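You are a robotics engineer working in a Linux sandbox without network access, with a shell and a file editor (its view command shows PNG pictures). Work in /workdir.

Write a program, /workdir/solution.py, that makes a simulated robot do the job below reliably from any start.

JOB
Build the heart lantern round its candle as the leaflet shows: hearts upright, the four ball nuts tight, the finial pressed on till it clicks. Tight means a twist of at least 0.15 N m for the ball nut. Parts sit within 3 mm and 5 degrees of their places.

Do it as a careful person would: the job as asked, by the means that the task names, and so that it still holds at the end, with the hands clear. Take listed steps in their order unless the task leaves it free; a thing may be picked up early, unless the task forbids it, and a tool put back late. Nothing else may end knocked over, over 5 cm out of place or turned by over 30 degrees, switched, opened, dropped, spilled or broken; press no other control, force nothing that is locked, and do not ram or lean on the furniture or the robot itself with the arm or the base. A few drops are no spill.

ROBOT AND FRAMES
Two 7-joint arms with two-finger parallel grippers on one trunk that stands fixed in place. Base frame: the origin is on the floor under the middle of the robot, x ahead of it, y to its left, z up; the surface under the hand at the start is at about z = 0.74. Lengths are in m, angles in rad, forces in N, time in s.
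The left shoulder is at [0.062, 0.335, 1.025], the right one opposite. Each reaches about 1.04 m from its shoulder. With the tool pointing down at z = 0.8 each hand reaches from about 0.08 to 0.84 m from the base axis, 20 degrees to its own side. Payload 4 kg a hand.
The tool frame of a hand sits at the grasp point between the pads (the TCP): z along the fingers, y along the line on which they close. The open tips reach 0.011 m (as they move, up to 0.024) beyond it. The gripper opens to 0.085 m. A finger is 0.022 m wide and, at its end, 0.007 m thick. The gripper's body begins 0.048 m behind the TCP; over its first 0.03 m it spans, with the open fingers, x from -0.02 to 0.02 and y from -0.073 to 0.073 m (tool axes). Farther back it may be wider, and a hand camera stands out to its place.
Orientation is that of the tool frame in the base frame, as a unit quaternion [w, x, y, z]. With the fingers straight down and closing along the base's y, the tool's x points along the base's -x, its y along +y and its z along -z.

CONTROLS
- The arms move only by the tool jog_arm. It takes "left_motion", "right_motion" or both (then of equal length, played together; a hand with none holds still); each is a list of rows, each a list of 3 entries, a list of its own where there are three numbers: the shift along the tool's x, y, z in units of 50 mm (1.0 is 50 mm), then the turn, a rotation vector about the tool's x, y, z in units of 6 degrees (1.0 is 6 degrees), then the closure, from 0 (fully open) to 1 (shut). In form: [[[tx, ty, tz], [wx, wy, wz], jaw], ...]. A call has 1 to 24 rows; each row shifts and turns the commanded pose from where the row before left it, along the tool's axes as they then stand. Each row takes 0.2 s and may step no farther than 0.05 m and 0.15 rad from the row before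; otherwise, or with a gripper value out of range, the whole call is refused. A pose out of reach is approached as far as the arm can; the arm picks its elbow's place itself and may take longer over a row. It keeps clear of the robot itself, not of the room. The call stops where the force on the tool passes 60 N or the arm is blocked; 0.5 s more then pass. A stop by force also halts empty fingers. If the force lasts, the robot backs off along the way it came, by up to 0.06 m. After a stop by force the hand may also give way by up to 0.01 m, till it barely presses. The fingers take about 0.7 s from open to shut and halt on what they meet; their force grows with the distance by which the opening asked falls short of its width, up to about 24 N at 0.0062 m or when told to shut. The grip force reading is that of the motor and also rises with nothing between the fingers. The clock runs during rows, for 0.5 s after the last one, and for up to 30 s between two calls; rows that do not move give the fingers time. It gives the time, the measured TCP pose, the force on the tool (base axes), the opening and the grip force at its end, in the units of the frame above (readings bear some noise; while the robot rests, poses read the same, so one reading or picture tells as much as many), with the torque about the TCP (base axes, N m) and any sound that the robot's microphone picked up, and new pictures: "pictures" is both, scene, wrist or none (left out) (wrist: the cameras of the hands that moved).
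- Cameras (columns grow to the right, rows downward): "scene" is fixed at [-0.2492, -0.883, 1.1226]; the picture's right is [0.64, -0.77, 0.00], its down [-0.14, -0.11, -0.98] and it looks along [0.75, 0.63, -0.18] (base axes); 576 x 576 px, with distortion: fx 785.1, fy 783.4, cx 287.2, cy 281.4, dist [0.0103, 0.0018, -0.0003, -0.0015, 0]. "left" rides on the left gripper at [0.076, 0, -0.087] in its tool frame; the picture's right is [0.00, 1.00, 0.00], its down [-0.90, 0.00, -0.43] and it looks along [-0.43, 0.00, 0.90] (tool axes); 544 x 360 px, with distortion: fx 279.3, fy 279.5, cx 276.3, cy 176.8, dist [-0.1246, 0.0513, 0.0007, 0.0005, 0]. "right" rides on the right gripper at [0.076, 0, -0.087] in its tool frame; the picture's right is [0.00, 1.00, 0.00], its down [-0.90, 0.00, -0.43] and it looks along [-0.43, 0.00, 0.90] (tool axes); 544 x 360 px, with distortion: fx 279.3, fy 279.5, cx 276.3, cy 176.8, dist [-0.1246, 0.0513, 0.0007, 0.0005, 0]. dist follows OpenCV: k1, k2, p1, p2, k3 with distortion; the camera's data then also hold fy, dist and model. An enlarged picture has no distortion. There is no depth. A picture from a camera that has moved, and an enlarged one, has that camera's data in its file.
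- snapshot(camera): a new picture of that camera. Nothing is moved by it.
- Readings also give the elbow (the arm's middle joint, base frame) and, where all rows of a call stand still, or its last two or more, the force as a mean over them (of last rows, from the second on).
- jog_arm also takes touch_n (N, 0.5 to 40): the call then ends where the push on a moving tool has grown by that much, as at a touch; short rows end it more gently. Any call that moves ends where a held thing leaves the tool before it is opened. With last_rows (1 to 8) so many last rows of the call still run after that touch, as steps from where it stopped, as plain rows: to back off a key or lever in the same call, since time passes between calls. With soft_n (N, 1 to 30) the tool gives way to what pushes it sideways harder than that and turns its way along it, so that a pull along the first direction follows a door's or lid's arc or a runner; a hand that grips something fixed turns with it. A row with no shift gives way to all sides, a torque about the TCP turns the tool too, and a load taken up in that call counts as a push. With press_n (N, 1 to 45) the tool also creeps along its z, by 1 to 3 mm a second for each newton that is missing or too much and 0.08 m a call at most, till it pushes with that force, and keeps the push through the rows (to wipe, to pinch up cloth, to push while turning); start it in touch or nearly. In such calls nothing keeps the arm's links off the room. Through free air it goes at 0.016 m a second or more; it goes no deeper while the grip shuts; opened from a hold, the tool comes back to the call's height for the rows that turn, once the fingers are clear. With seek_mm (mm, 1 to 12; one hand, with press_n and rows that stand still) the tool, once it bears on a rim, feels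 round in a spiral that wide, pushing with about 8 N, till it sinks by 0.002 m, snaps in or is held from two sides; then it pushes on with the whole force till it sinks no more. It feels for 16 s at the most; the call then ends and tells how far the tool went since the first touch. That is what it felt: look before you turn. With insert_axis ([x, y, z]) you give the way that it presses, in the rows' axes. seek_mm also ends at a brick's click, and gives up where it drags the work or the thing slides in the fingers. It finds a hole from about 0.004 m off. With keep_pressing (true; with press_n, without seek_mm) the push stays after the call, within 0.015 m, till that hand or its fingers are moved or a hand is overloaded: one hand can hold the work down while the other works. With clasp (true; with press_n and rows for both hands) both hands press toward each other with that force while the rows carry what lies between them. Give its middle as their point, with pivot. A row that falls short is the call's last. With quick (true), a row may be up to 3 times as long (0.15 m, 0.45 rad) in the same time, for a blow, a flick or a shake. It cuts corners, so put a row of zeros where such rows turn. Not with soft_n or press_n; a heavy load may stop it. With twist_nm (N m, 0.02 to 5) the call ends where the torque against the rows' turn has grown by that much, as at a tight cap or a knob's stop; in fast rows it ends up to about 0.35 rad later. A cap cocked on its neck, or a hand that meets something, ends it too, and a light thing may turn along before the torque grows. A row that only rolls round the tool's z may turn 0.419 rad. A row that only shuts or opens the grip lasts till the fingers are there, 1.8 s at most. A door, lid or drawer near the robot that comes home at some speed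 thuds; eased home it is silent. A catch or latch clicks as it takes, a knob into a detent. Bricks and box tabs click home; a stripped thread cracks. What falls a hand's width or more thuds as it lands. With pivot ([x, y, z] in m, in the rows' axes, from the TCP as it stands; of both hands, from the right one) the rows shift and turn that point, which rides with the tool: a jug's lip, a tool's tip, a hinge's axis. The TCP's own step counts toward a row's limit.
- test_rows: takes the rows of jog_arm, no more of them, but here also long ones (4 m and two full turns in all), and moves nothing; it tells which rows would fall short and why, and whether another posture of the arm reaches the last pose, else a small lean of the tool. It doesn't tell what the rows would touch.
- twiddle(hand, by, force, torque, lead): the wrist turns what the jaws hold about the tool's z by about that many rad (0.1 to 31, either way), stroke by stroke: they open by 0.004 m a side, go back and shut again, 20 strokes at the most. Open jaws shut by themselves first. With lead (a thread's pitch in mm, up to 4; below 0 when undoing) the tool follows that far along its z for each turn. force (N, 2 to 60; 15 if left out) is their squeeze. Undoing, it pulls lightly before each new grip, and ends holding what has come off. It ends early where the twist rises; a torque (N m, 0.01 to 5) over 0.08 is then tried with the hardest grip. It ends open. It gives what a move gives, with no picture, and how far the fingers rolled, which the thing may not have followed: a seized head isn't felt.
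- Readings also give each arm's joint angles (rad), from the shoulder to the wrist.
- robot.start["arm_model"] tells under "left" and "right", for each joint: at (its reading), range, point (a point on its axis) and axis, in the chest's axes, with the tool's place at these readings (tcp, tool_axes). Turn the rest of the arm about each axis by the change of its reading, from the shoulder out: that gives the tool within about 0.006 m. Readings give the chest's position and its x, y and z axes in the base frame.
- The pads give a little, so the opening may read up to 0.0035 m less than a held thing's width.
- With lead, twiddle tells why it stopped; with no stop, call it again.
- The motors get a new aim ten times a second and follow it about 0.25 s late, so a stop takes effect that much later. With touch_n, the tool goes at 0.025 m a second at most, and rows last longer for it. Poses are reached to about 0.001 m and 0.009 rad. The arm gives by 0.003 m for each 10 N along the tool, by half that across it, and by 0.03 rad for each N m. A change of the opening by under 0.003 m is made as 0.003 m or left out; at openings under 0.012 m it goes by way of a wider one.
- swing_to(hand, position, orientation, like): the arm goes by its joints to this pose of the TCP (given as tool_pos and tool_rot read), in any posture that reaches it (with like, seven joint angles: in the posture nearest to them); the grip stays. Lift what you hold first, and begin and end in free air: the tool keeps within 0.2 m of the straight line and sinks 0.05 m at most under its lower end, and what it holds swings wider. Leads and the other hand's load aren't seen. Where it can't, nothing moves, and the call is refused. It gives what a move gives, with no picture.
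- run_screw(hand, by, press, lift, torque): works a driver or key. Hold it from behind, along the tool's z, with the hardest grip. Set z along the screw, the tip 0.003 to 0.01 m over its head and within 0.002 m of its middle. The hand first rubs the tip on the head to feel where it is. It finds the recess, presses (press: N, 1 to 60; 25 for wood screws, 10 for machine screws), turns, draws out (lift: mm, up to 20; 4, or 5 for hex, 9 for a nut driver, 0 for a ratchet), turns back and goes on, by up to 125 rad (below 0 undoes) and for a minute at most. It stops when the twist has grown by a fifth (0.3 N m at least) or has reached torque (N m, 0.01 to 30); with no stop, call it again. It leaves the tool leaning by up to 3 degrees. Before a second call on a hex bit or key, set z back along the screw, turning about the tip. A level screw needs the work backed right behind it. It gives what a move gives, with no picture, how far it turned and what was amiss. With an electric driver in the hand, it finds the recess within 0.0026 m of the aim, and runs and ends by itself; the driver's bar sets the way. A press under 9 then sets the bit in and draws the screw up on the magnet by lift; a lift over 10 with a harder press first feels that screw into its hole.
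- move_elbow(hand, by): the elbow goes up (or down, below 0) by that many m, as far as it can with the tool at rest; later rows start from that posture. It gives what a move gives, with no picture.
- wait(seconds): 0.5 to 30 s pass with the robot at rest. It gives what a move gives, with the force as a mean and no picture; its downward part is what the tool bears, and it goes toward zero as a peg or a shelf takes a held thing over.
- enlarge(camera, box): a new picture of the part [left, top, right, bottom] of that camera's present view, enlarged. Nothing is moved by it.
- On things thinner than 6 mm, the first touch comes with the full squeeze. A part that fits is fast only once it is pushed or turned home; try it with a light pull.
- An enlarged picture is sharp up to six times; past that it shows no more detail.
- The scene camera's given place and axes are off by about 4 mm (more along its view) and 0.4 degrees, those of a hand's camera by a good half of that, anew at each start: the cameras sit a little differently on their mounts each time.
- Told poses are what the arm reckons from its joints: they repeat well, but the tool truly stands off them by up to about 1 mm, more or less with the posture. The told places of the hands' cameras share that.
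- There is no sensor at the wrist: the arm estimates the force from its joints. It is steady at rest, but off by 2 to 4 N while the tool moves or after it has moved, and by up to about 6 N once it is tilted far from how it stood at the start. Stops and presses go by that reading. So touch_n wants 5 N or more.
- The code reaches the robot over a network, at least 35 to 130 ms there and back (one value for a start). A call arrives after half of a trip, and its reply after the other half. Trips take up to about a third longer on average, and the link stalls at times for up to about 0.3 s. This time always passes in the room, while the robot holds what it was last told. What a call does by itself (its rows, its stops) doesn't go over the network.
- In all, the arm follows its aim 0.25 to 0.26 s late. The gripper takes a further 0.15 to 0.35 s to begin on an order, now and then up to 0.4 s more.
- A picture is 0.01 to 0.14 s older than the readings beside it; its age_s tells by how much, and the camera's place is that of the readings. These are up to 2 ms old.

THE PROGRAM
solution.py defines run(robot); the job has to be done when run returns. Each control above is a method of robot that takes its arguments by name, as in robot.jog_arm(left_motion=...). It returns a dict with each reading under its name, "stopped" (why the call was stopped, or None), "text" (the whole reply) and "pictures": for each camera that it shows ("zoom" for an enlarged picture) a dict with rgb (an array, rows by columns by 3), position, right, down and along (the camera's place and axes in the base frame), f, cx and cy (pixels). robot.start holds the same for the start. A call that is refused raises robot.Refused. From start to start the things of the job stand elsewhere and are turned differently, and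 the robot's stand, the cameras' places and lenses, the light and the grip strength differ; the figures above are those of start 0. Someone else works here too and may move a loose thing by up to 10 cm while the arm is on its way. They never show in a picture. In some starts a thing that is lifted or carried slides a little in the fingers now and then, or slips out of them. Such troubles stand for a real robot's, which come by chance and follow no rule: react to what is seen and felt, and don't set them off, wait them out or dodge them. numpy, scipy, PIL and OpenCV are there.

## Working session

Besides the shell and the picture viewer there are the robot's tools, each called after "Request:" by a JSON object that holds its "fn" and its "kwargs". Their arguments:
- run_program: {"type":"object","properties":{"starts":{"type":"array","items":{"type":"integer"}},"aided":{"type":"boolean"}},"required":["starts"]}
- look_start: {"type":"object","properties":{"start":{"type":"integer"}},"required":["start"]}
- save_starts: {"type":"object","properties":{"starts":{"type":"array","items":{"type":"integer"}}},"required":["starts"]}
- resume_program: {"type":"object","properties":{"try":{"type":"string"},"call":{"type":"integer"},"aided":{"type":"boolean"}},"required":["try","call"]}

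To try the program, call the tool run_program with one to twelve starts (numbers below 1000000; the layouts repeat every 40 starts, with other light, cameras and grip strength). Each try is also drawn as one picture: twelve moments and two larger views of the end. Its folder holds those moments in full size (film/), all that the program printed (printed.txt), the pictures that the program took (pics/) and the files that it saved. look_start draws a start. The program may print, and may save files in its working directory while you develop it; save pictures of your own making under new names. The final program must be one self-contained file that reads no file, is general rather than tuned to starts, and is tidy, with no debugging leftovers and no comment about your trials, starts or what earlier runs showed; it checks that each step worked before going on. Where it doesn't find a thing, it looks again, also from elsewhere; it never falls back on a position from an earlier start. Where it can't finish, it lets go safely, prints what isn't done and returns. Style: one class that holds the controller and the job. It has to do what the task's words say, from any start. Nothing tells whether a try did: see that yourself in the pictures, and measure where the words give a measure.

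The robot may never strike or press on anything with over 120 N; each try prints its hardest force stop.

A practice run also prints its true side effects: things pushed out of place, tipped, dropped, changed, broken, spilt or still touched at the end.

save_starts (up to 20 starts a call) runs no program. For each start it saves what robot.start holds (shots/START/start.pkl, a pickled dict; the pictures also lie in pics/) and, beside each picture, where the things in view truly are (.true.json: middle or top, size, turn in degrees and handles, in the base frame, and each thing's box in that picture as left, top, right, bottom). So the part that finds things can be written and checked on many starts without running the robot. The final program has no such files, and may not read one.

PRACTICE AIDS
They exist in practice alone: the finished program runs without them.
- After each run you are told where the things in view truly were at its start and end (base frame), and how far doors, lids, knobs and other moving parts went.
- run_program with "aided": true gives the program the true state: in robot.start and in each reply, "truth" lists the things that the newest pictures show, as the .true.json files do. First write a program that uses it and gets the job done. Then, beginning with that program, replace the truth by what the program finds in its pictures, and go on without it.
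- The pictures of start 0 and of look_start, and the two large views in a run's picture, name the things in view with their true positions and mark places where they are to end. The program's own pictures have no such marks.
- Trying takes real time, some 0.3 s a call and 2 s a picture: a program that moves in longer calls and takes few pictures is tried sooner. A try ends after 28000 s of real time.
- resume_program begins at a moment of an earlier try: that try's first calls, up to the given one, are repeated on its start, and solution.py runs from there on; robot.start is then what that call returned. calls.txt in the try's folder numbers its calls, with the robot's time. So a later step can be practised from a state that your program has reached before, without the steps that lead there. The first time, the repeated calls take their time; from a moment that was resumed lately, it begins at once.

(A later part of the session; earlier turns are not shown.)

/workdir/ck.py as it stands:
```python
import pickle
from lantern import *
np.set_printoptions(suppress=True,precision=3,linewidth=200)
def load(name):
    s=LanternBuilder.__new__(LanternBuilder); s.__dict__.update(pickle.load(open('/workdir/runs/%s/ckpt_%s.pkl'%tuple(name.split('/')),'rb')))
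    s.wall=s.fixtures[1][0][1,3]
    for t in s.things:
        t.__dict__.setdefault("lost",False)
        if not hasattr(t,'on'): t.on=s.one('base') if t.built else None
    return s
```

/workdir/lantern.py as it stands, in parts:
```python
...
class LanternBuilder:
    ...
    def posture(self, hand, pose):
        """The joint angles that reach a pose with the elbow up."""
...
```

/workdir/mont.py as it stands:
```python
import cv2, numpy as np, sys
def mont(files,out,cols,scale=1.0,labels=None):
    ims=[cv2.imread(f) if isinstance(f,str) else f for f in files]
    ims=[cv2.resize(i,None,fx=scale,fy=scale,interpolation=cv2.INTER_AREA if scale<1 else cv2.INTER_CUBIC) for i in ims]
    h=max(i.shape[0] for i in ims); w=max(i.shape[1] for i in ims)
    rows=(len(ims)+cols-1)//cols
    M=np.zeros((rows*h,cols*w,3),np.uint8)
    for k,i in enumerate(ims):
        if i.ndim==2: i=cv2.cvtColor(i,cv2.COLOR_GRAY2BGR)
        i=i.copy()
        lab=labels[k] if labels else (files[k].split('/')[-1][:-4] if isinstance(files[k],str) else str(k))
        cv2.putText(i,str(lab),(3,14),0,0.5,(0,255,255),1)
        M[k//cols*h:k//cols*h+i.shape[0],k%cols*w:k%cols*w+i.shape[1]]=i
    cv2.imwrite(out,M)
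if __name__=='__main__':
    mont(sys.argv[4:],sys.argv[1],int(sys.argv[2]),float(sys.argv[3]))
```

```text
truly, at the end (base frame, m): lantern base middle [0.491, -0.01, 0.749], turned -180.0 degrees; corner post middle [0.645, 0.337, 0.821], turned -90.0 degrees; red heart panel middle [0.673, -0.339, 0.807], turned -94.0 degrees; corner post middle [0.645, 0.279, 0.821], turned -90.0 degrees; pink heart panel middle [0.664, -0.466, 0.807], turned -94.0 degrees; corner post middle [0.645, 0.221, 0.821], turned -90.0 degrees; red heart panel middle [0.609, -0.462, 0.807], turned -94.0 degrees; corner post middle [0.617, 0.162, 0.821], turned -89.0 degrees; pink heart panel middle [0.619, -0.334, 0.807], turned -94.0 degrees; gold candle cup middle [0.491, -0.01, 0.759], turned -90.0 degrees; battery pillar candle middle [0.491, -0.01, 0.793], turned -120.0 degrees; lantern roof middle [0.482, -0.388, 0.787], turned -94.0 degrees; ball nut middle [0.45, 0.423, 0.751], turned -118.0 degrees; ball nut middle [0.377, 0.381, 0.751], turned 28.0 degrees; ball nut middle [0.457, 0.19, 0.766], turned 3.0 degrees; ball nut middle [0.456, 0.3, 0.766], turned -93.0 degrees
layout 4
  lay at (547.0,250.0,755.0) y0.0 t0.0
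  #143 t228 l  (646.6,163.2,1033.2) y-90.6 t0.3 F [1.4, 2.0, 0.7] Mz -0.02 w0.0 q-0.3,1.2  STOP 5: the held thing left the tool 
  TROUBLE #143 the post slipped from the fingers | carry>settle>travel>follow>check_hold
FAILED the post slipped from the fingers
== CKPT end call 143 t 227.7 real 480

start 46: the program ran to its end; ended at 264 s after 172 calls; force stops 0; side effects: none; picture: runs/033_start46/film.png
truly, at the start (base frame, m): lantern base middle [0.51, 0.057, 0.749], turned 44.0 degrees; corner post middle [0.645, 0.437, 0.821], turned -90.0 degrees; red heart panel middle [0.662, -0.22, 0.807], turned -80.0 degrees; corner post middle [0.645, 0.379, 0.821], turned -90.0 degrees; pink heart panel middle [0.684, -0.346, 0.807], turned -80.0 degrees; corner post middle [0.645, 0.321, 0.821], turned -90.0 degrees; red heart panel middle [0.63, -0.356, 0.807], turned -80.0 degrees; corner post middle [0.645, 0.263, 0.821], turned -90.0 degrees; pink heart panel middle [0.608, -0.23, 0.807], turned -80.0 degrees; gold candle cup middle [0.55, 0.35, 0.769], turned -90.0 degrees; battery pillar candle middle [0.55, 0.43, 0.799], turned -90.0 degrees; lantern roof middle [0.489, -0.315, 0.787], turned -80.0 degrees; ball nut middle [0.383, 0.436, 0.751], turned -144.0 degrees; ball nut middle [0.639, 0.487, 0.751], turned 93.0 degrees; ball nut middle [0.37, 0.164, 0.751], turned 129.0 degrees; ball nut middle [0.494, 0.399, 0.766], turned 67.0 degrees
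truly, at the end (base frame, m): lantern base middle [0.491, 0.01, 0.749], turned 90.0 degrees; corner post middle [0.645, 0.437, 0.821], turned -90.0 degrees; red heart panel middle [0.662, -0.22, 0.807], turned -80.0 degrees; corner post middle [0.645, 0.379, 0.821], turned -90.0 degrees; pink heart panel middle [0.684, -0.346, 0.807], turned -80.0 degrees; corner post middle [0.645, 0.321, 0.821], turned -90.0 degrees; red heart panel middle [0.63, -0.356, 0.807], turned -80.0 degrees; corner post middle [0.645, 0.263, 0.821], turned -90.0 degrees; pink heart panel middle [0.608, -0.23, 0.807], turned -80.0 degrees; gold candle cup middle [0.491, 0.01, 0.759], turned 180.0 degrees; battery pillar candle middle [0.599, 0.161, 0.76], turned 0.0 degrees; lantern roof middle [0.489, -0.315, 0.787], turned -80.0 degrees; ball nut middle [0.383, 0.436, 0.751], turned -144.0 degrees; ball nut middle [0.639, 0.487, 0.751], turned 93.0 degrees; ball nut middle [0.37, 0.164, 0.751], turned 129.0 degrees; ball nut middle [0.494, 0.399, 0.766], turned 67.0 degrees
  #151 t250 l  (601.8,156.6,888.8) y90.2 t15.4 F [1.0, -0.8, -1.5] Mz 0.04 w56.3 q1.8,0.5   {'left hand out of reach, approached as far as the arm can': 'row 3 (row 3: joint 1 at its end (1 is at the shoulder); short by 0.009 m and 0.087 rad)'}
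  #153 t252 l  (602.2,157.0,889.5) y90.6 t15.8 F [-0.4, 1.4, -2.0] Mz -0.12 w56.3 q1.6,0.5   {'left hand out of reach, approached as far as the arm can': 'row 1 (row 1: joint 1 at its end (1 is at the shoulder); short by 0.014 m and 0.14 rad)'}
  TROUBLE #154 the left hand didn't get to its place | turn_over>take>grasp>settle>travel
  #156 t254 l  (602.3,157.0,889.6) y90.6 t15.9 F [-0.9, -0.2, -1.2] Mz -0.13 w56.3 q1.7,0.5   {'left hand out of reach, approached as far as the arm can': 'row 1 (row 1: joint 1 at its end (1 is at the shoulder); short by 0.011 m and 0.105 rad)'}
  #158 t256 l  (602.3,157.0,889.7) y90.6 t15.9 F [-0.9, -0.2, -1.1] Mz -0.12 w56.3 q1.7,0.5   {'left hand out of reach, approached as far as the arm can': 'row 1 (row 1: joint 1 at its end (1 is at the shoulder); short by 0.014 m and 0.14 rad)'}
  TROUBLE #159 the left hand didn't get to its place | turn_over>take>grasp>settle>travel
  #161 t257 l  (602.3,157.0,889.7) y90.6 t15.9 F [-0.9, -0.2, -1.2] Mz -0.13 w56.3 q1.7,0.5   {'left hand out of reach, approached as far as the arm can': 'row 1 (row 1: joint 1 at its end (1 is at the shoulder); short by 0.011 m and 0.105 rad)'}
  #163 t259 l  (602.3,157.0,889.7) y90.6 t15.9 F [-0.9, -0.2, -1.1] Mz -0.12 w56.3 q1.7,0.5   {'left hand out of reach, approached as far as the arm can': 'row 1 (row 1: joint 1 at its end (1 is at the shoulder); short by 0.014 m and 0.14 rad)'}
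  TROUBLE #164 the left hand didn't get to its place | turn_over>take>grasp>settle>travel
  #166 t261 l  (602.3,157.0,889.7) y90.6 t15.9 F [-0.9, -0.2, -1.2] Mz -0.14 w56.3 q1.7,0.5   {'left hand out of reach, approached as far as the arm can': 'row 1 (row 1: joint 1 at its end (1 is at the shoulder); short by 0.011 m and 0.105 rad)'}
  #168 t262 l  (602.3,157.0,889.7) y90.6 t15.9 F [-0.9, -0.2, -1.2] Mz -0.12 w56.3 q1.7,0.5   {'left hand out of reach, approached as far as the arm can': 'row 1 (row 1: joint 1 at its end (1 is at the shoulder); short by 0.014 m and 0.14 rad)'}
  TROUBLE #169 the left hand didn't get to its place | turn_over>take>grasp>settle>travel
  TROUBLE #169 dev cap | run>post_test>stretch>attempt>regroup
GAVE UP in the candle
== CKPT trouble call 172 t 263.3 real 553
False
== CKPT end call 172 t 263.3 real 553

start 45: the program ran to its end; ended at 358 s after 249 calls; force stops 0; side effects: none; picture: runs/033_start45/film.png
truly, at the start (base frame, m): lantern base middle [0.589, -0.041, 0.749], turned -41.0 degrees; corner post middle [0.724, 0.391, 0.821], turned -91.0 degrees; red heart panel middle [0.745, -0.283, 0.807], turned -89.0 degrees; corner post middle [0.723, 0.333, 0.821], turned -91.0 degrees; pink heart panel middle [0.746, -0.411, 0.807], turned -89.0 degrees; corner post middle [0.722, 0.275, 0.821], turned -91.0 degrees; red heart panel middle [0.691, -0.412, 0.807], turned -89.0 degrees; corner post middle [0.72, 0.217, 0.821], turned -91.0 degrees; pink heart panel middle [0.69, -0.284, 0.807], turned -89.0 degrees; gold candle cup middle [0.627, 0.306, 0.769], turned -91.0 degrees; battery pillar candle middle [0.672, 0.122, 0.784], turned 83.0 degrees; lantern roof middle [0.558, -0.349, 0.787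], turned -89.0 degrees; ball nut middle [0.65, 0.465, 0.751], turned 167.0 degrees; ball nut middle [0.42, 0.196, 0.751], turned 146.0 degrees; ball nut middle [0.424, 0.442, 0.751], turned 173.0 degrees; ball nut middle [0.424, 0.334, 0.751], turned 13.0 degrees
truly, at the end (base frame, m): lantern base middle [0.502, 0.001, 0.749], turned 0.0 degrees; corner post middle [0.724, 0.391, 0.821], turned -91.0 degrees; red heart panel middle [0.745, -0.283, 0.807], turned -89.0 degrees; corner post middle [0.723, 0.333, 0.821], turned -91.0 degrees; pink heart panel middle [0.746, -0.411, 0.807], turned -89.0 degrees; corner post middle [0.722, 0.275, 0.821], turned -91.0 degrees; red heart panel middle [0.52, -0.14, 0.742], turned 104.0 degrees; corner post middle [0.72, 0.217, 0.821], turned -91.0 degrees; pink heart panel middle [0.69, -0.284, 0.807], turned -89.0 degrees; gold candle cup middle [0.627, 0.306, 0.769], turned -91.0 degrees; battery pillar candle middle [0.672, 0.122, 0.784], turned 83.0 degrees; lantern roof middle [0.558, -0.349, 0.787], turned -89.0 degrees; ball nut middle [0.65, 0.465, 0.751], turned 167.0 degrees; ball nut middle [0.42, 0.196, 0.751], turned 146.0 degrees; ball nut middle [0.424, 0.442, 0.751], turned 173.0 degrees; ball nut middle [0.424, 0.334, 0.751], turned 13.0 degrees
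layout 5
  #99 t172 r  (607.2,-177.5,1078.1) y84.8 t12.9 F [1.4, 1.1, 0.1] Mz 0.13 w49.7 q-0.2,1.2   {'right hand out of reach, approached as far as the arm can': 'row 3 (row 3: joint 6 at its end (1 is at the shoulder); short by 0.014 m and 0.087 rad)'}
  RECOVERED red panel #102-120 (550.0,-147.7,744.0) y97.5 t30.0 -> (508.7,-160.5,741.2) y-80.3 t89.9
  flat (571.8,-149.7,741.3) y-80.3 t89.9 []
== CKPT flat call 120 t 197.9 real 392
   touch z 3.9 [ 0.8 -0.4  0.6]
   touch z 3.8 [-1.3 -0.3  1.1]
   touch z 3.8 [-0.2 -0.3  0.5]
   F [0.8 0.6 4.7]
  fit11 sight #146 (506.9,-159.4,742.1) y-76.7 t89.3 d [-1.9  1.1  1. ] q0.40
  fit12 sight #146 (631.4,-129.9,740.5) y103.3 t89.3 d [-3.5  8.9 -0.9] q0.40
   drag 6 -> (555.7,-148.1,741.2) y103.0 t89.9 moved [-16.1   1.5  -0. ] turn [176.2  35.5   0.3]
   touch z 3.9 [-1.  -0.2  1.5]
   F [ 0.1 -0.1 14.3]
  fit15 sight #180 (492.0,-155.7,741.0) y100.6 t90.0 d [-1.3  6.9 -0.1] q0.45
  fit16 sight #180 (617.8,-132.1,741.0) y-79.4 t90.0 d [-0.3  1.7 -0.3] q0.45
   drag 14 -> (539.0,-146.7,741.1) y100.6 t89.9 moved [-16.7   1.4  -0.2] turn [ 0.1 -0.  -2.5]
   touch z 3.8 [ 0.3 -0.1  1.1]
   F [-1.   0.6 29.9]
  fit19 sight #215 (475.3,-157.5,741.2) y107.0 t89.9 d [-0.7  1.   0.3] q0.50
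  fit20 sight #215 (597.7,-120.0,740.9) y-73.0 t89.9 d [-4.2 15.1 -0.3] q0.50
   drag 28 -> (520.9,-143.7,741.2) y-73.0 t90.0 moved [-18.1   3.    0.1] turn [174.7  42.8   0.2]
   touch z 3.9 [-0.1 -0.8  1.4]
   turn -> (520.7,-140.4,741.1) y-76.1 t90.0 moved [-0.3  3.3 -0.1] turn [-0.  -0.1 -3.1]
== CKPT dragged call 249 t 357.5 real 728
== CKPT end call 249 t 357.5 real 728

start 48: the program ran to its end; ended at 382 s after 265 calls; force stops 0; side effects: none; picture: runs/033_start48/film.png
truly, at the start (base frame, m): lantern base middle [0.502, -0.105, 0.749], turned -175.0 degrees; corner post middle [0.645, 0.337, 0.821], turned -90.0 degrees; red heart panel middle [0.693, -0.311, 0.807], turned -89.0 degrees; corner post middle [0.645, 0.279, 0.821], turned -90.0 degrees; pink heart panel middle [0.695, -0.439, 0.807], turned -89.0 degrees; corner post middle [0.645, 0.221, 0.821], turned -90.0 degrees; red heart panel middle [0.64, -0.44, 0.807], turned -89.0 degrees; corner post middle [0.645, 0.163, 0.821], turned -90.0 degrees; pink heart panel middle [0.638, -0.312, 0.807], turned -89.0 degrees; gold candle cup middle [0.55, 0.25, 0.769], turned -90.0 degrees; battery pillar candle middle [0.55, 0.33, 0.799], turned -90.0 degrees; lantern roof middle [0.507, -0.378, 0.787], turned -89.0 degrees; ball nut middle [0.503, 0.105, 0.751], turned -136.0 degrees; ball nut middle [0.487, 0.299, 0.766], turned -108.0 degrees; ball nut middle [0.6, 0.092, 0.751], turned -140.0 degrees; ball nut middle [0.402, 0.415, 0.751], turned 16.0 degrees
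truly, at the end (base frame, m): lantern base middle [0.487, -0.012, 0.749], turned -180.0 degrees; corner post middle [0.645, 0.337, 0.821], turned -90.0 degrees; red heart panel middle [0.693, -0.311, 0.807], turned -89.0 degrees; corner post middle [0.645, 0.279, 0.821], turned -90.0 degrees; pink heart panel middle [0.695, -0.439, 0.807], turned -89.0 degrees; corner post middle [0.645, 0.221, 0.821], turned -90.0 degrees; red heart panel middle [0.64, -0.44, 0.807], turned -89.0 degrees; corner post middle [0.645, 0.163, 0.821], turned -90.0 degrees; pink heart panel middle [0.531, -0.157, 0.742], turned -84.0 degrees; gold candle cup middle [0.55, 0.25, 0.769], turned -90.0 degrees; battery pillar candle middle [0.55, 0.33, 0.799], turned -90.0 degrees; lantern roof middle [0.507, -0.378, 0.787], turned -89.0 degrees; ball nut middle [0.587, 0.188, 0.766], turned -90.0 degrees; ball nut middle [0.487, 0.299, 0.766], turned -108.0 degrees; ball nut middle [0.506, 0.428, 0.751], turned -125.0 degrees; ball nut middle [0.402, 0.415, 0.751], turned 16.0 degrees
layout 8
  #134 t228 r  (604.9,-195.0,1078.9) y82.9 t13.6 F [0.9, 0.8, 1.4] Mz 0.18 w50.3 q-0.2,1.2   {'right hand out of reach, approached as far as the arm can': 'row 3 (row 3: joint 6 at its end (1 is at the shoulder); short by 0.008 m and 0.052 rad)'}
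  RECOVERED pink panel #137-155 (550.0,-162.3,744.0) y-82.5 t30.0 -> (520.9,-170.0,741.5) y-82.9 t90.0
  flat (584.4,-162.1,741.6) y-82.9 t90.0 []
== CKPT flat call 155 t 251.9 real 525
   touch z 3.9 [ 0.9 -0.2  1.6]
   touch z 3.9 [ 0.1 -0.1  2.8]
   touch z 4.0 [1.3 0.1 1.7]
   F [ 2.7 -0.8  6. ]
  fit13 sight #181 (521.7,-167.4,740.9) y-83.1 t89.4 d [ 0.8  2.6 -0.7] q0.45
  fit14 sight #181 (648.7,-152.0,742.1) y96.9 t89.4 d [0.8 2.2 0.5] q0.45
   drag 6 -> (566.3,-162.0,741.7) y-82.9 t90.0 moved [-18.1   0.1   0.1] turn [-1.  -0.1  0.1]
   touch z 3.7 [1.  0.8 2.9]
   F [ 5.3  0.2 14.7]
   drag 14 -> (567.6,-158.7,741.2) y-82.6 t89.9 moved [ 1.3  3.3 -0.5] turn [-22.7 178.5  -1.1]
   touch z 4.0 [0.2 1.1 1.6]
   F [ 8.8  0.6 24.6]
  fit19 sight #230 (641.1,-143.9,740.4) y-82.2 t89.9 d [10.1  6.6 -0.9] q0.45
  fit20 sight #230 (514.3,-161.2,740.8) y97.8 t89.9 d [10.2  5.8 -0.3] q0.45
   drag 28 -> (530.0,-159.0,741.4) y-82.3 t89.9 moved [-37.6  -0.3   0.2] turn [  23.6 -178.2    0.1]
   touch z 4.1 [1.2 0.  1.8]
   turn -> (531.3,-156.8,741.2) y-84.5 t89.9 moved [ 1.3  2.2 -0.2] turn [-0.2 -0.  -2.2]
== CKPT dragged call 265 t 381.9 real 772
== CKPT end call 265 t 381.9 real 772

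start 57: the program ran to its end; ended at 349 s after 246 calls; force stops 0; side effects: none; picture: runs/033_start57/film.png
truly, at the start (base frame, m): lantern base middle [0.653, -0.038, 0.749], turned 54.0 degrees; corner post middle [0.695, 0.337, 0.821], turned -90.0 degrees; red heart panel middle [0.714, -0.288, 0.807], turned -86.0 degrees; corner post middle [0.695, 0.279, 0.821], turned -90.0 degrees; pink heart panel middle [0.723, -0.415, 0.807], turned -86.0 degrees; corner post middle [0.695, 0.221, 0.821], turned -90.0 degrees; red heart panel middle [0.668, -0.419, 0.807], turned -86.0 degrees; corner post middle [0.695, 0.163, 0.821], turned -90.0 degrees; pink heart panel middle [0.66, -0.291, 0.807], turned -86.0 degrees; gold candle cup middle [0.6, 0.25, 0.769], turned -90.0 degrees; battery pillar candle middle [0.6, 0.33, 0.799], turned -90.0 degrees; lantern roof middle [0.532, -0.363, 0.787], turned -86.0 degrees; ball nut middle [0.515, 0.07, 0.751], turned -155.0 degrees; ball nut middle [0.75, 0.388, 0.751], turned -41.0 degrees; ball nut middle [0.468, 0.246, 0.766], turned 2.0 degrees; ball nut middle [0.467, 0.394, 0.751], turned -148.0 degrees
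truly, at the end (base frame, m): lantern base middle [0.489, -0.002, 0.749], turned 90.0 degrees; corner post middle [0.695, 0.337, 0.821], turned -90.0 degrees; red heart panel middle [0.714, -0.288, 0.807], turned -86.0 degrees; corner post middle [0.695, 0.279, 0.821], turned -90.0 degrees; pink heart panel middle [0.723, -0.415, 0.807], turned -86.0 degrees; corner post middle [0.695, 0.221, 0.821], turned -90.0 degrees; red heart panel middle [0.522, -0.147, 0.742], turned 95.0 degrees; corner post middle [0.695, 0.163, 0.821], turned -90.0 degrees; pink heart panel middle [0.66, -0.291, 0.807], turned -86.0 degrees; gold candle cup middle [0.6, 0.25, 0.769], turned -90.0 degrees; battery pillar candle middle [0.6, 0.33, 0.799], turned -90.0 degrees; lantern roof middle [0.532, -0.363, 0.787], turned -86.0 degrees; ball nut middle [0.527, 0.188, 0.766], turned -140.0 degrees; ball nut middle [0.75, 0.388, 0.751], turned -41.0 degrees; ball nut middle [0.468, 0.246, 0.766], turned 2.0 degrees; ball nut middle [0.467, 0.394, 0.751], turned -148.0 degrees
layout 17
  #115 t194 r  (603.9,-187.7,1078.6) y82.1 t13.9 F [1.9, 1.4, 0.1] Mz 0.15 w50.2 q-0.2,1.2   {'right hand out of reach, approached as far as the arm can': 'row 3 (row 3: joint 6 at its end (1 is at the shoulder); short by 0.007 m and 0.052 rad)'}
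  RECOVERED red panel #118-136 (550.0,-152.8,744.0) y97.5 t30.0 -> (508.6,-164.9,741.6) y-80.9 t89.9
  flat (571.8,-154.8,741.5) y-80.9 t89.9 []
== CKPT flat call 136 t 217.9 real 440
   touch z 4.0 [1.  0.4 3. ]
   touch z 3.8 [0.4 0.5 2. ]
   touch z 3.8 [ 0.  -0.4  2.4]
   F [2.6 0.7 5.3]
   drag 6 -> (571.3,-151.4,741.2) y99.2 t89.9 moved [-0.5  3.3 -0.3] turn [  -0.    -0.  -179.9]
   touch z 3.9 [0.4 0.5 1.9]
   F [ 3.1 -0.2 12.4]
  fit14 sight #178 (633.5,-138.2,741.5) y99.2 t89.9 d [-1.   3.   0.2] q0.44
  fit15 sight #178 (507.1,-158.6,741.2) y-80.8 t89.9 d [-1.   3.1  0.1] q0.44
   drag 14 -> (538.9,-153.6,741.5) y-80.8 t90.0 moved [-32.4  -2.2   0.3] turn [ -0.1  -0.5 180. ]
   touch z 3.8 [0.  0.5 2.1]
   F [ 9.   2.  25.4]
  fit18 sight #212 (476.0,-158.7,741.2) y-80.8 t89.7 d [ 0.3  5.2 -0.3] q0.45
  fit19 sight #212 (602.4,-138.3,741.9) y99.2 t89.7 d [0.3 5.1 0.4] q0.45
   drag 28 -> (523.2,-150.6,740.8) y99.4 t89.6 moved [-15.7   3.1  -0.7] turn [177.1  29.   -0.6]
   touch z 4.0 [ 0.1 -0.3  2.7]
   turn -> (521.6,-147.1,741.7) y95.2 t90.0 moved [-1.6  3.5  0.9] turn [ 0.9 -0.3 -4.3]
== CKPT dragged call 246 t 349.2 real 723
== CKPT end call 246 t 349.2 real 723

start 59: the program ran to its end; ended at 409 s after 286 calls; force stops 0; side effects: none; picture: runs/033_start59/film.png
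truly, at the start (base frame, m): lantern base middle [0.598, -0.151, 0.749], turned 107.0 degrees; corner post middle [0.679, 0.327, 0.821], turned -92.0 degrees; red heart panel middle [0.712, -0.342, 0.807], turned -79.0 degrees; corner post middle [0.677, 0.269, 0.821], turned -92.0 degrees; pink heart panel middle [0.736, -0.468, 0.807], turned -79.0 degrees; corner post middle [0.676, 0.211, 0.821], turned -92.0 degrees; red heart panel middle [0.682, -0.478, 0.807], turned -79.0 degrees; corner post middle [0.674, 0.153, 0.821], turned -92.0 degrees; pink heart panel middle [0.658, -0.353, 0.807], turned -79.0 degrees; gold candle cup middle [0.582, 0.243, 0.769], turned -92.0 degrees; battery pillar candle middle [0.511, 0.006, 0.784], turned -160.0 degrees; lantern roof middle [0.54, -0.44, 0.787], turned -79.0 degrees; ball nut middle [0.408, 0.278, 0.751], turned -2.0 degrees; ball nut middle [0.588, 0.002, 0.751], turned -40.0 degrees; ball nut middle [0.435, 0.101, 0.751], turned 134.0 degrees; ball nut middle [0.636, 0.369, 0.751], turned -48.0 degrees
truly, at the end (base frame, m): lantern base middle [0.488, -0.01, 0.749], turned 91.0 degrees; corner post middle [0.679, 0.327, 0.821], turned -92.0 degrees; red heart panel middle [0.712, -0.342, 0.807], turned -79.0 degrees; corner post middle [0.677, 0.269, 0.821], turned -92.0 degrees; pink heart panel middle [0.736, -0.468, 0.807], turned -79.0 degrees; corner post middle [0.676, 0.211, 0.821], turned -92.0 degrees; red heart panel middle [0.524, -0.186, 0.742], turned 100.0 degrees; corner post middle [0.674, 0.153, 0.821], turned -92.0 degrees; pink heart panel middle [0.658, -0.353, 0.807], turned -79.0 degrees; gold candle cup middle [0.582, 0.243, 0.769], turned -92.0 degrees; battery pillar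 candle middle [0.497, 0.311, 0.799], turned -130.0 degrees; lantern roof middle [0.54, -0.44, 0.787], turned -79.0 degrees; ball nut middle [0.408, 0.278, 0.751], turned -2.0 degrees; ball nut middle [0.487, 0.189, 0.766], turned -24.0 degrees; ball nut middle [0.538, 0.432, 0.751], turned -136.0 degrees; ball nut middle [0.636, 0.369, 0.751], turned -48.0 degrees
  fit6 spot #74 (590.5,-1.0,749.0) y0.0 t0.0 d [0. 0. 0.] q0.00
  TROUBLE #74 the nut isn't where it was | put_aside>shift>take>grasp>spot
  RECOVERED nut #75-97 (590.0,-1.0,749.0) y0.0 t0.0 -> (563.2,79.0,750.2) y0.0 t0.0
layout 19
  #155 t252 r  (604.8,-217.6,1079.6) y83.1 t13.8 F [-1.8, 0.8, 1.1] Mz 0.01 w50.3 q-0.1,1.3   {'right hand out of reach, approached as far as the arm can': 'row 3 (row 3: joint 6 at its end (1 is at the shoulder); short by 0.007 m and 0.052 rad)'}
  RECOVERED red panel #158-176 (550.0,-188.8,744.0) y97.5 t30.0 -> (509.6,-200.3,741.4) y-80.6 t90.0
  flat (572.7,-189.8,741.4) y-80.6 t90.0 []
== CKPT flat call 176 t 275.6 real 561
   touch z 3.5 [-1.5  1.9  1.4]
   touch z 3.6 [-0.5  3.5 -0.1]
   touch z 3.4 [-0.1  2.5  1.7]
   F [2.  0.3 4.9]
   drag 6 -> (569.7,-186.6,740.7) y99.5 t90.0 moved [-3.1  3.2 -0.8] turn [  -0.1    0.5 -179.9]
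   touch z 3.4 [-1.7  2.2  1. ]
   F [ 1.7  1.2 13.4]
  fit17 sight #218 (630.0,-172.6,741.1) y99.6 t89.9 d [-2.8  3.5  0.4] q0.43
  fit18 sight #218 (503.8,-193.9,741.2) y-80.4 t89.9 d [-2.8  3.3  0.5] q0.43
   drag 14 -> (540.3,-187.5,741.5) y-80.6 t89.9 moved [-29.3  -0.9   0.8] turn [  0.3  -0.8 179.9]
   touch z 3.6 [-0.4  1.5  1.2]
   F [ 6.9  2.9 25.7]
  fit21 sight #252 (476.6,-194.6,741.3) y-80.3 t90.0 d [-0.6  3.4 -0.3] q0.45
  fit22 sight #252 (602.8,-173.0,741.2) y99.7 t90.0 d [-0.7  4.  -0.2] q0.45
   drag 28 -> (521.7,-186.7,741.2) y-80.4 t89.9 moved [-18.7   0.8  -0.3] turn [-0.4 -0.1  0.2]
   touch z 3.6 [-2.5  1.8  2.2]
  #276 t399 r  (525.3,-187.0,760.1) y-1.0 t0.2 F [-1.4, -0.1, 0.8] Mz -0.01 w70.7 q-0.3,-0.6 {'press_n': 14} STOP 3: the held thing left the tool 
   turn -> (523.3,-186.2,741.3) y-79.7 t90.0 moved [1.7 0.6 0.1] turn [-0.1 -0.1  0.7]
== CKPT dragged call 286 t 408.5 real 804
== CKPT end call 286 t 408.5 real 804
```

```bash
cd /workdir
python3 mont.py v/a.png 1 0.8 runs/033_start41/fit018_sight.jpg runs/033_start42/fit017_sight.jpg; sed -n '/#13[0-9] /,/#156/p' runs/033_start46/log.txt | cut -c1-190 | tail -32; python3 - <<'E'
import ck
s=ck.load('033_start46/trouble'); print(s.reading['left_joint angles'],s.reading['left_elbow'],s.posture('left',s.aim['left'])); print(s.reading['arm_model']['left']['range'])
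E
```

```text
  #130 t218 l move_elbow (491.1,279.1,960.6) y-0.3 t0.4 F [0.0, -1.2, -1.3] Mz 0.02 w56.3 q2.5,2.8 {'by': 0.2}  
  #131 t220 l  (491.4,279.1,854.2) y-0.3 t0.3 F [-1.3, 1.2, -1.2] Mz 0.09 w56.3 q2.2,2.4   
  #132 t222 l move_elbow (491.1,279.1,853.7) y-0.3 t0.3 F [1.1, 1.5, -2.1] Mz 0.07 w56.3 q2.8,2.8 {'by': 0.2}  
  locate candle 0.94 (513.7,278.6,776.2) y-90.3 t89.9
  fit14 spot #133 (513.8,279.0,776.2) y-90.4 t89.9 d [0.1 0.3 0. ] q1.00
  #134 t223 l  (491.0,279.1,823.6) y-0.3 t0.3 F [0.1, -0.4, -1.0] Mz 0.1 w56.3 q2.7,2.7   
  #135 t225 l  (490.7,279.2,793.9) y-0.3 t0.3 F [1.4, 0.0, -1.0] Mz 0.02 w56.3 q2.6,2.5 {'touch_n': 8.0}  
  #136 t227 l  (490.9,279.3,794.2) y-0.3 t0.3 F [1.4, -0.1, -0.7] Mz 0.02 w40.0 q2.6,2.5   
  #137 t228 l  (491.3,279.3,805.5) y-0.2 t0.3 F [0.8, -0.5, -2.7] Mz -0.06 w40.0 q2.5,2.5   
  #138 t229 l  (490.7,279.2,926.0) y-0.3 t0.3 F [0.6, 0.9, -3.2] Mz 0.15 w40.0 q2.1,2.5   
  #139 t231 l move_elbow (491.2,280.1,926.3) y-0.3 t0.4 F [2.2, 0.3, -0.9] Mz 0.13 w40.0 q2.7,2.9 {'by': 0.2}  
  #140 t234 l  (550.6,227.3,925.6) y48.5 t0.2 F [-1.2, -0.4, -1.6] Mz 0.05 w40.0 q2.5,1.8   
  #141 t235 l move_elbow (550.5,227.5,925.9) y48.4 t0.2 F [-0.1, -0.6, -1.6] Mz 0.05 w40.0 q2.6,1.9 {'by': 0.2}  
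  #142 t237 l  (601.4,183.2,926.3) y90.0 t0.3 F [2.0, 0.3, -2.5] Mz 0.16 w40.0 q2.4,1.0   
  #143 t238 l move_elbow (601.8,183.2,926.5) y90.4 t0.1 F [-0.1, 0.4, -1.6] Mz 0.11 w40.0 q2.5,1.0 {'by': 0.2}  
  #144 t240 l  (601.5,182.4,799.0) y90.4 t0.1 F [1.3, 0.6, -1.7] Mz 0.07 w40.0 q2.3,0.8   
  #145 t241 l move_elbow (601.6,182.4,799.1) y90.4 t0.1 F [1.4, 0.8, -1.3] Mz 0.03 w40.0 q2.6,0.9 {'by': 0.2}  
  #146 t243 l  (602.2,182.3,779.3) y90.4 t0.1 F [2.5, -0.5, -0.2] Mz 0.01 w40.0 q2.4,0.8 {'touch_n': 5} STOP 6: touch 
  #147 t244 l  (602.2,182.3,779.3) y90.4 t0.1 F [2.5, -0.4, -0.4] Mz 0.01 w56.3 q2.4,0.8   
  #148 t246 l  (601.7,182.7,829.0) y90.5 t0.1 F [1.2, -0.1, -1.6] Mz -0.07 w56.3 q2.3,0.8   
  #149 t247 l  (601.4,182.4,889.4) y90.4 t0.1 F [0.1, 0.5, -1.1] Mz 0.05 w56.8 q2.2,0.8   
  #150 t248 l move_elbow (601.5,182.5,889.1) y90.4 t0.1 F [-0.5, -0.4, -0.7] Mz 0.02 w56.8 q2.5,1.0 {'by': 0.2}  
  #151 t250 l  (601.8,156.6,888.8) y90.2 t15.4 F [1.0, -0.8, -1.5] Mz 0.04 w56.3 q1.8,0.5   {'left hand out of reach, approached as far as the arm can': 'row 3 (row 3: joint 1 at its end (1 
  #152 t251 l move_elbow (601.8,156.7,889.1) y90.2 t15.4 F [1.1, -0.7, -1.3] Mz 0.05 w56.3 q1.8,0.5 {'by': 0.2}  
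  #153 t252 l  (602.2,157.0,889.5) y90.6 t15.8 F [-0.4, 1.4, -2.0] Mz -0.12 w56.3 q1.6,0.5   {'left hand out of reach, approached as far as the arm can': 'row 1 (row 1: joint 1 at its end (1
  #154 t253 l move_elbow (602.3,157.1,889.7) y90.6 t15.9 F [-0.9, -0.2, -1.1] Mz -0.13 w56.3 q1.7,0.5 {'by': 0.2}  
  TROUBLE #154 the left hand didn't get to its place | turn_over>take>grasp>settle>travel
== CKPT trouble2 call 155 t 252.9 real 531
  #156 t254 l  (602.3,157.0,889.6) y90.6 t15.9 F [-0.9, -0.2, -1.2] Mz -0.13 w56.3 q1.7,0.5   {'left hand out of reach, approached as far as the arm can': 'row 1 (row 1: joint 1 at its end (
[3.058, -1.241, 1.663, 1.176, -1.773, -1.859, 0.499] [0.4561, 0.3511, 1.1668] [ 0.453  0.829  0.     1.14   0.259  1.304 -2.118]
[[-3.05433, 3.05433], [-2.19911, 2.19911], [-3.05433, 3.05433], [0.03491, 2.53073], [-3.05433, 3.05433], [-2.04204, 2.04204], [-3.05433, 3.05433]]
```

View /workdir/v/a.png

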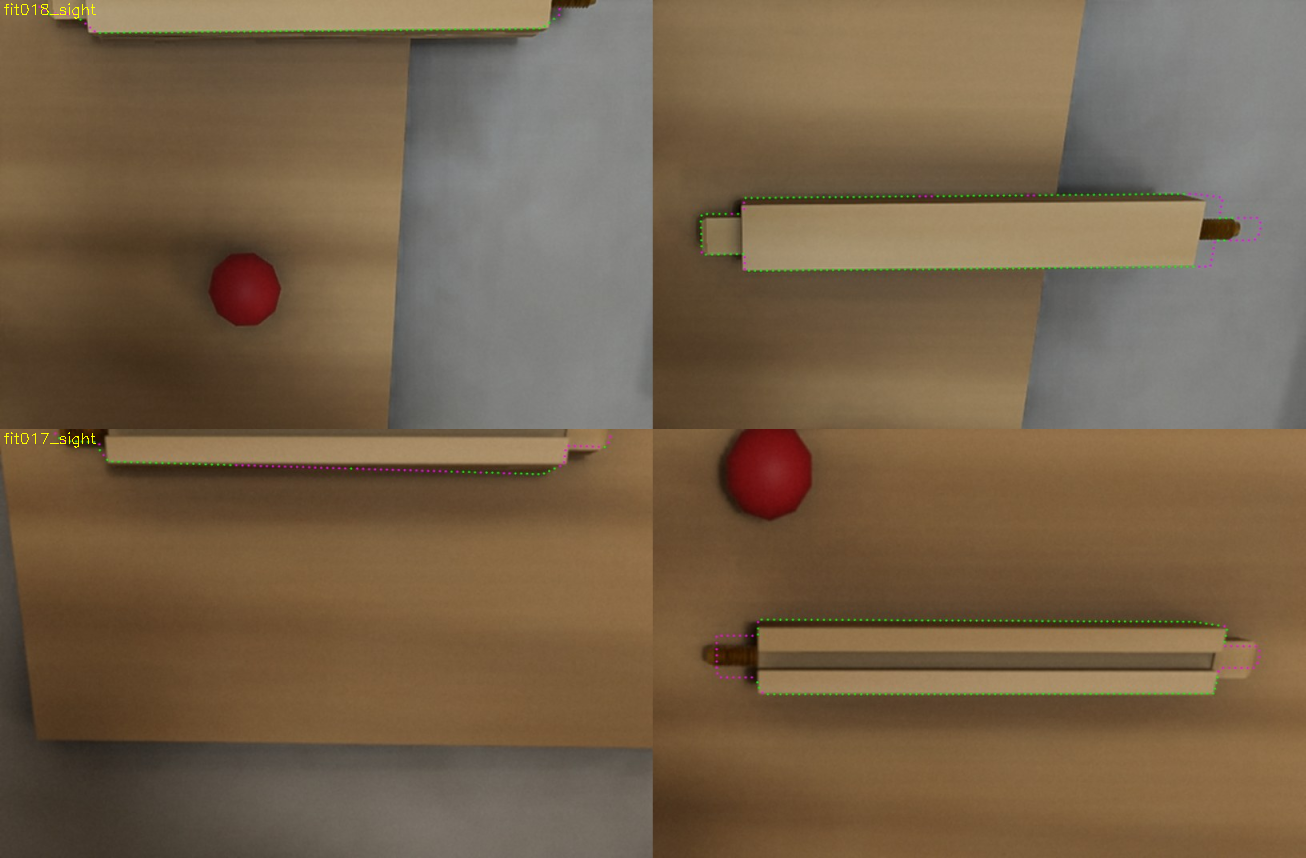

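```bash
cd /workdir && grep -E "^  #" runs/033_start46/log.txt | sed -n '/#8[0-9] /,/#130/p' | cut -c1-130 | awk 'NR>4'| head -40; grep -h -E "^  #" runs/03[23]*/log.txt | grep -o -E " [lr] .* q-?[0-9.]+," | awk '{n=split($NF,a,/[q,]/); v=a[2]; if (v>1.3||v<-1.3) c[$1]++} END{for(k in c) print k,c[k]}'; for f in runs/03[23]*/log.txt; do echo -n "$f "; grep -c -E " q-?(1\.[4-9]|2\.|3\.)[0-9]*," $f; done | awk '$2>0'
```

```text
  #86 t134 l  (491.6,9.9,880.8) y-45.1 t0.1 F [1.0, 0.7, -1.9] Mz -0.07 w57.3 q-0.1,0.1   
  #87 t138 l  (553.1,431.2,880.7) y-0.2 t0.1 F [-0.2, 0.4, -0.8] Mz 0.07 w57.3 q0.1,0.3   
  #89 t139 l  (551.0,429.2,871.8) y-0.2 t0.1 F [0.1, 0.0, -0.6] Mz 0.02 w57.3 q0.1,0.3   
  #90 t142 l  (550.9,428.8,821.2) y-0.2 t0.1 F [1.5, -0.9, -0.9] Mz 0.02 w57.3 q0.1,0.3 {'touch_n': 8.0}  
  #91 t143 l  (550.7,428.8,821.2) y-0.2 t0.2 F [1.5, -0.7, -0.8] Mz 0.03 w40.0 q0.1,0.3   
  #92 t145 l  (551.5,429.4,833.9) y-0.2 t0.1 F [0.2, 0.9, -0.9] Mz 0.06 w40.0 q0.2,0.3   
  #93 t146 l  (550.9,429.8,962.0) y-0.2 t0.2 F [1.5, -0.9, -1.6] Mz 0.0 w40.0 q0.2,0.3   
  #94 t148 l  (520.9,278.2,961.5) y-0.2 t0.2 F [0.4, -0.6, -1.7] Mz -0.03 w40.0 q0.1,-0.0   
  #95 t150 l  (521.5,278.6,841.9) y-0.2 t0.2 F [0.9, 0.7, -0.7] Mz -0.02 w40.0 q0.1,-0.0   
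  #96 t153 l  (482.7,278.6,821.6) y-0.1 t37.7 F [-0.8, -1.5, -1.4] Mz 0.1 w40.0 q-0.2,0.2   {'left hand out of reach, approached a
  #97 t154 l  (482.7,278.5,821.5) y-0.1 t37.7 F [-0.9, -1.6, -0.9] Mz 0.09 w49.6 q-0.2,0.2   
  #98 t156 l  (470.4,277.8,840.5) y-0.3 t37.5 F [-0.7, -1.2, -1.6] Mz 0.23 w49.6 q-1.5,1.1   {'left hand out of reach, approached 
  #99 t158 l  (470.7,277.2,1080.5) y-0.3 t37.5 F [-1.4, -1.8, -2.6] Mz 0.35 w49.6 q-2.2,1.7   
  #100 t162 l move_elbow (470.3,277.1,1080.3) y-0.3 t37.3 F [-1.2, -1.2, -2.1] Mz 0.29 w49.6 q-2.5,2.6 {'by': 0.2}  
  #101 t165 l  (449.8,383.7,1080.5) y0.0 t0.2 F [-0.1, -0.1, -2.0] Mz 0.0 w49.6 q-1.3,2.8   
  #102 t166 l move_elbow (449.8,383.6,1080.7) y0.0 t0.2 F [-0.5, 1.0, -1.6] Mz -0.05 w49.6 q-1.1,3.0 {'by': 0.2}  
  #105 t167 l  (449.7,384.0,1111.0) y0.0 t0.2 F [0.1, -0.6, -0.1] Mz 0.02 w49.6 q-1.2,2.9   
  #106 t168 l move_elbow (449.9,383.9,1111.0) y0.0 t0.2 F [0.6, -1.5, -1.0] Mz 0.07 w49.6 q-1.0,3.0 {'by': 0.2}  
  #107 t170 l  (473.6,158.3,1109.9) y0.1 t25.5 F [-1.1, -0.5, -1.4] Mz 0.1 w49.6 q-1.4,2.2   
  #108 t172 l move_elbow (473.9,158.4,1110.0) y0.1 t25.4 F [-1.4, -1.0, -0.6] Mz 0.18 w49.6 q-1.2,2.3 {'by': 0.2}  
  #110 t173 l  (473.8,158.6,1109.7) y0.1 t25.4 F [-1.4, -1.1, -0.5] Mz 0.18 w49.6 q-1.2,2.3   
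  #111 t175 l  (420.0,279.2,1109.7) y-0.0 t25.3 F [0.4, 0.2, -0.3] Mz 0.11 w49.6 q-0.1,2.9   
  #113 t176 l  (419.7,279.3,1109.7) y-0.1 t25.3 F [0.3, 0.2, -0.3] Mz 0.1 w49.6 q-0.1,2.9   
  #114 t181 l  (472.4,399.8,1110.3) y0.1 t25.3 F [-0.7, 0.6, -1.4] Mz -0.02 w49.6 q1.1,2.5   
  #115 t183 l move_elbow (472.7,399.7,1110.3) y-0.1 t25.4 F [0.3, -0.8, -1.8] Mz 0.16 w49.6 q1.2,3.0 {'by': 0.2}  
  #117 t202 l  (431.6,218.9,1109.3) y0.1 t0.4 F [-0.3, 1.2, -0.5] Mz -0.02 w49.6 q1.8,2.5   
  #118 t203 l move_elbow (431.6,219.0,1110.3) y0.1 t0.3 F [-0.9, -1.0, -1.3] Mz -0.02 w49.6 q2.1,2.6 {'by': 0.2}  
  #119 t205 l  (430.9,219.5,960.4) y0.1 t0.3 F [0.0, 0.2, -0.9] Mz 0.07 w49.6 q1.9,2.3   
  #120 t207 l move_elbow (431.6,219.3,959.8) y0.1 t0.2 F [-0.9, 0.4, -1.8] Mz 0.06 w49.6 q2.4,2.6 {'by': 0.2}  
  #122 t208 l  (351.7,279.2,960.4) y0.1 t0.3 F [1.8, 1.6, -0.2] Mz 0.02 w49.6 q2.0,2.9   
  #123 t210 l  (351.8,278.9,960.5) y0.1 t0.3 F [1.7, 1.5, -0.2] Mz 0.02 w49.6 q2.0,2.9   
  #125 t211 l  (431.6,340.0,960.1) y0.1 t0.3 F [-1.5, 0.9, -1.0] Mz 0.01 w49.6 q1.9,2.7   
  #126 t213 l move_elbow (431.2,339.6,960.3) y0.1 t0.2 F [-0.2, -1.3, -1.2] Mz 0.04 w49.6 q2.3,2.9 {'by': 0.2}  
  #127 t214 l  (431.1,339.6,960.2) y0.1 t0.2 F [-0.3, -1.4, -1.3] Mz 0.01 w49.6 q2.3,2.9   
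  #129 t216 l  (490.8,278.8,960.5) y-0.3 t0.4 F [0.4, 1.0, 0.1] Mz 0.1 w56.3 q2.1,2.6   
  #130 t218 l move_elbow (491.1,279.1,960.6) y-0.3 t0.4 F [0.0, -1.2, -1.3] Mz 0.02 w56.3 q2.5,2.8 {'by': 0.2}  
l 51
runs/032_start85/log.txt 1
runs/033_start46/log.txt 50
```

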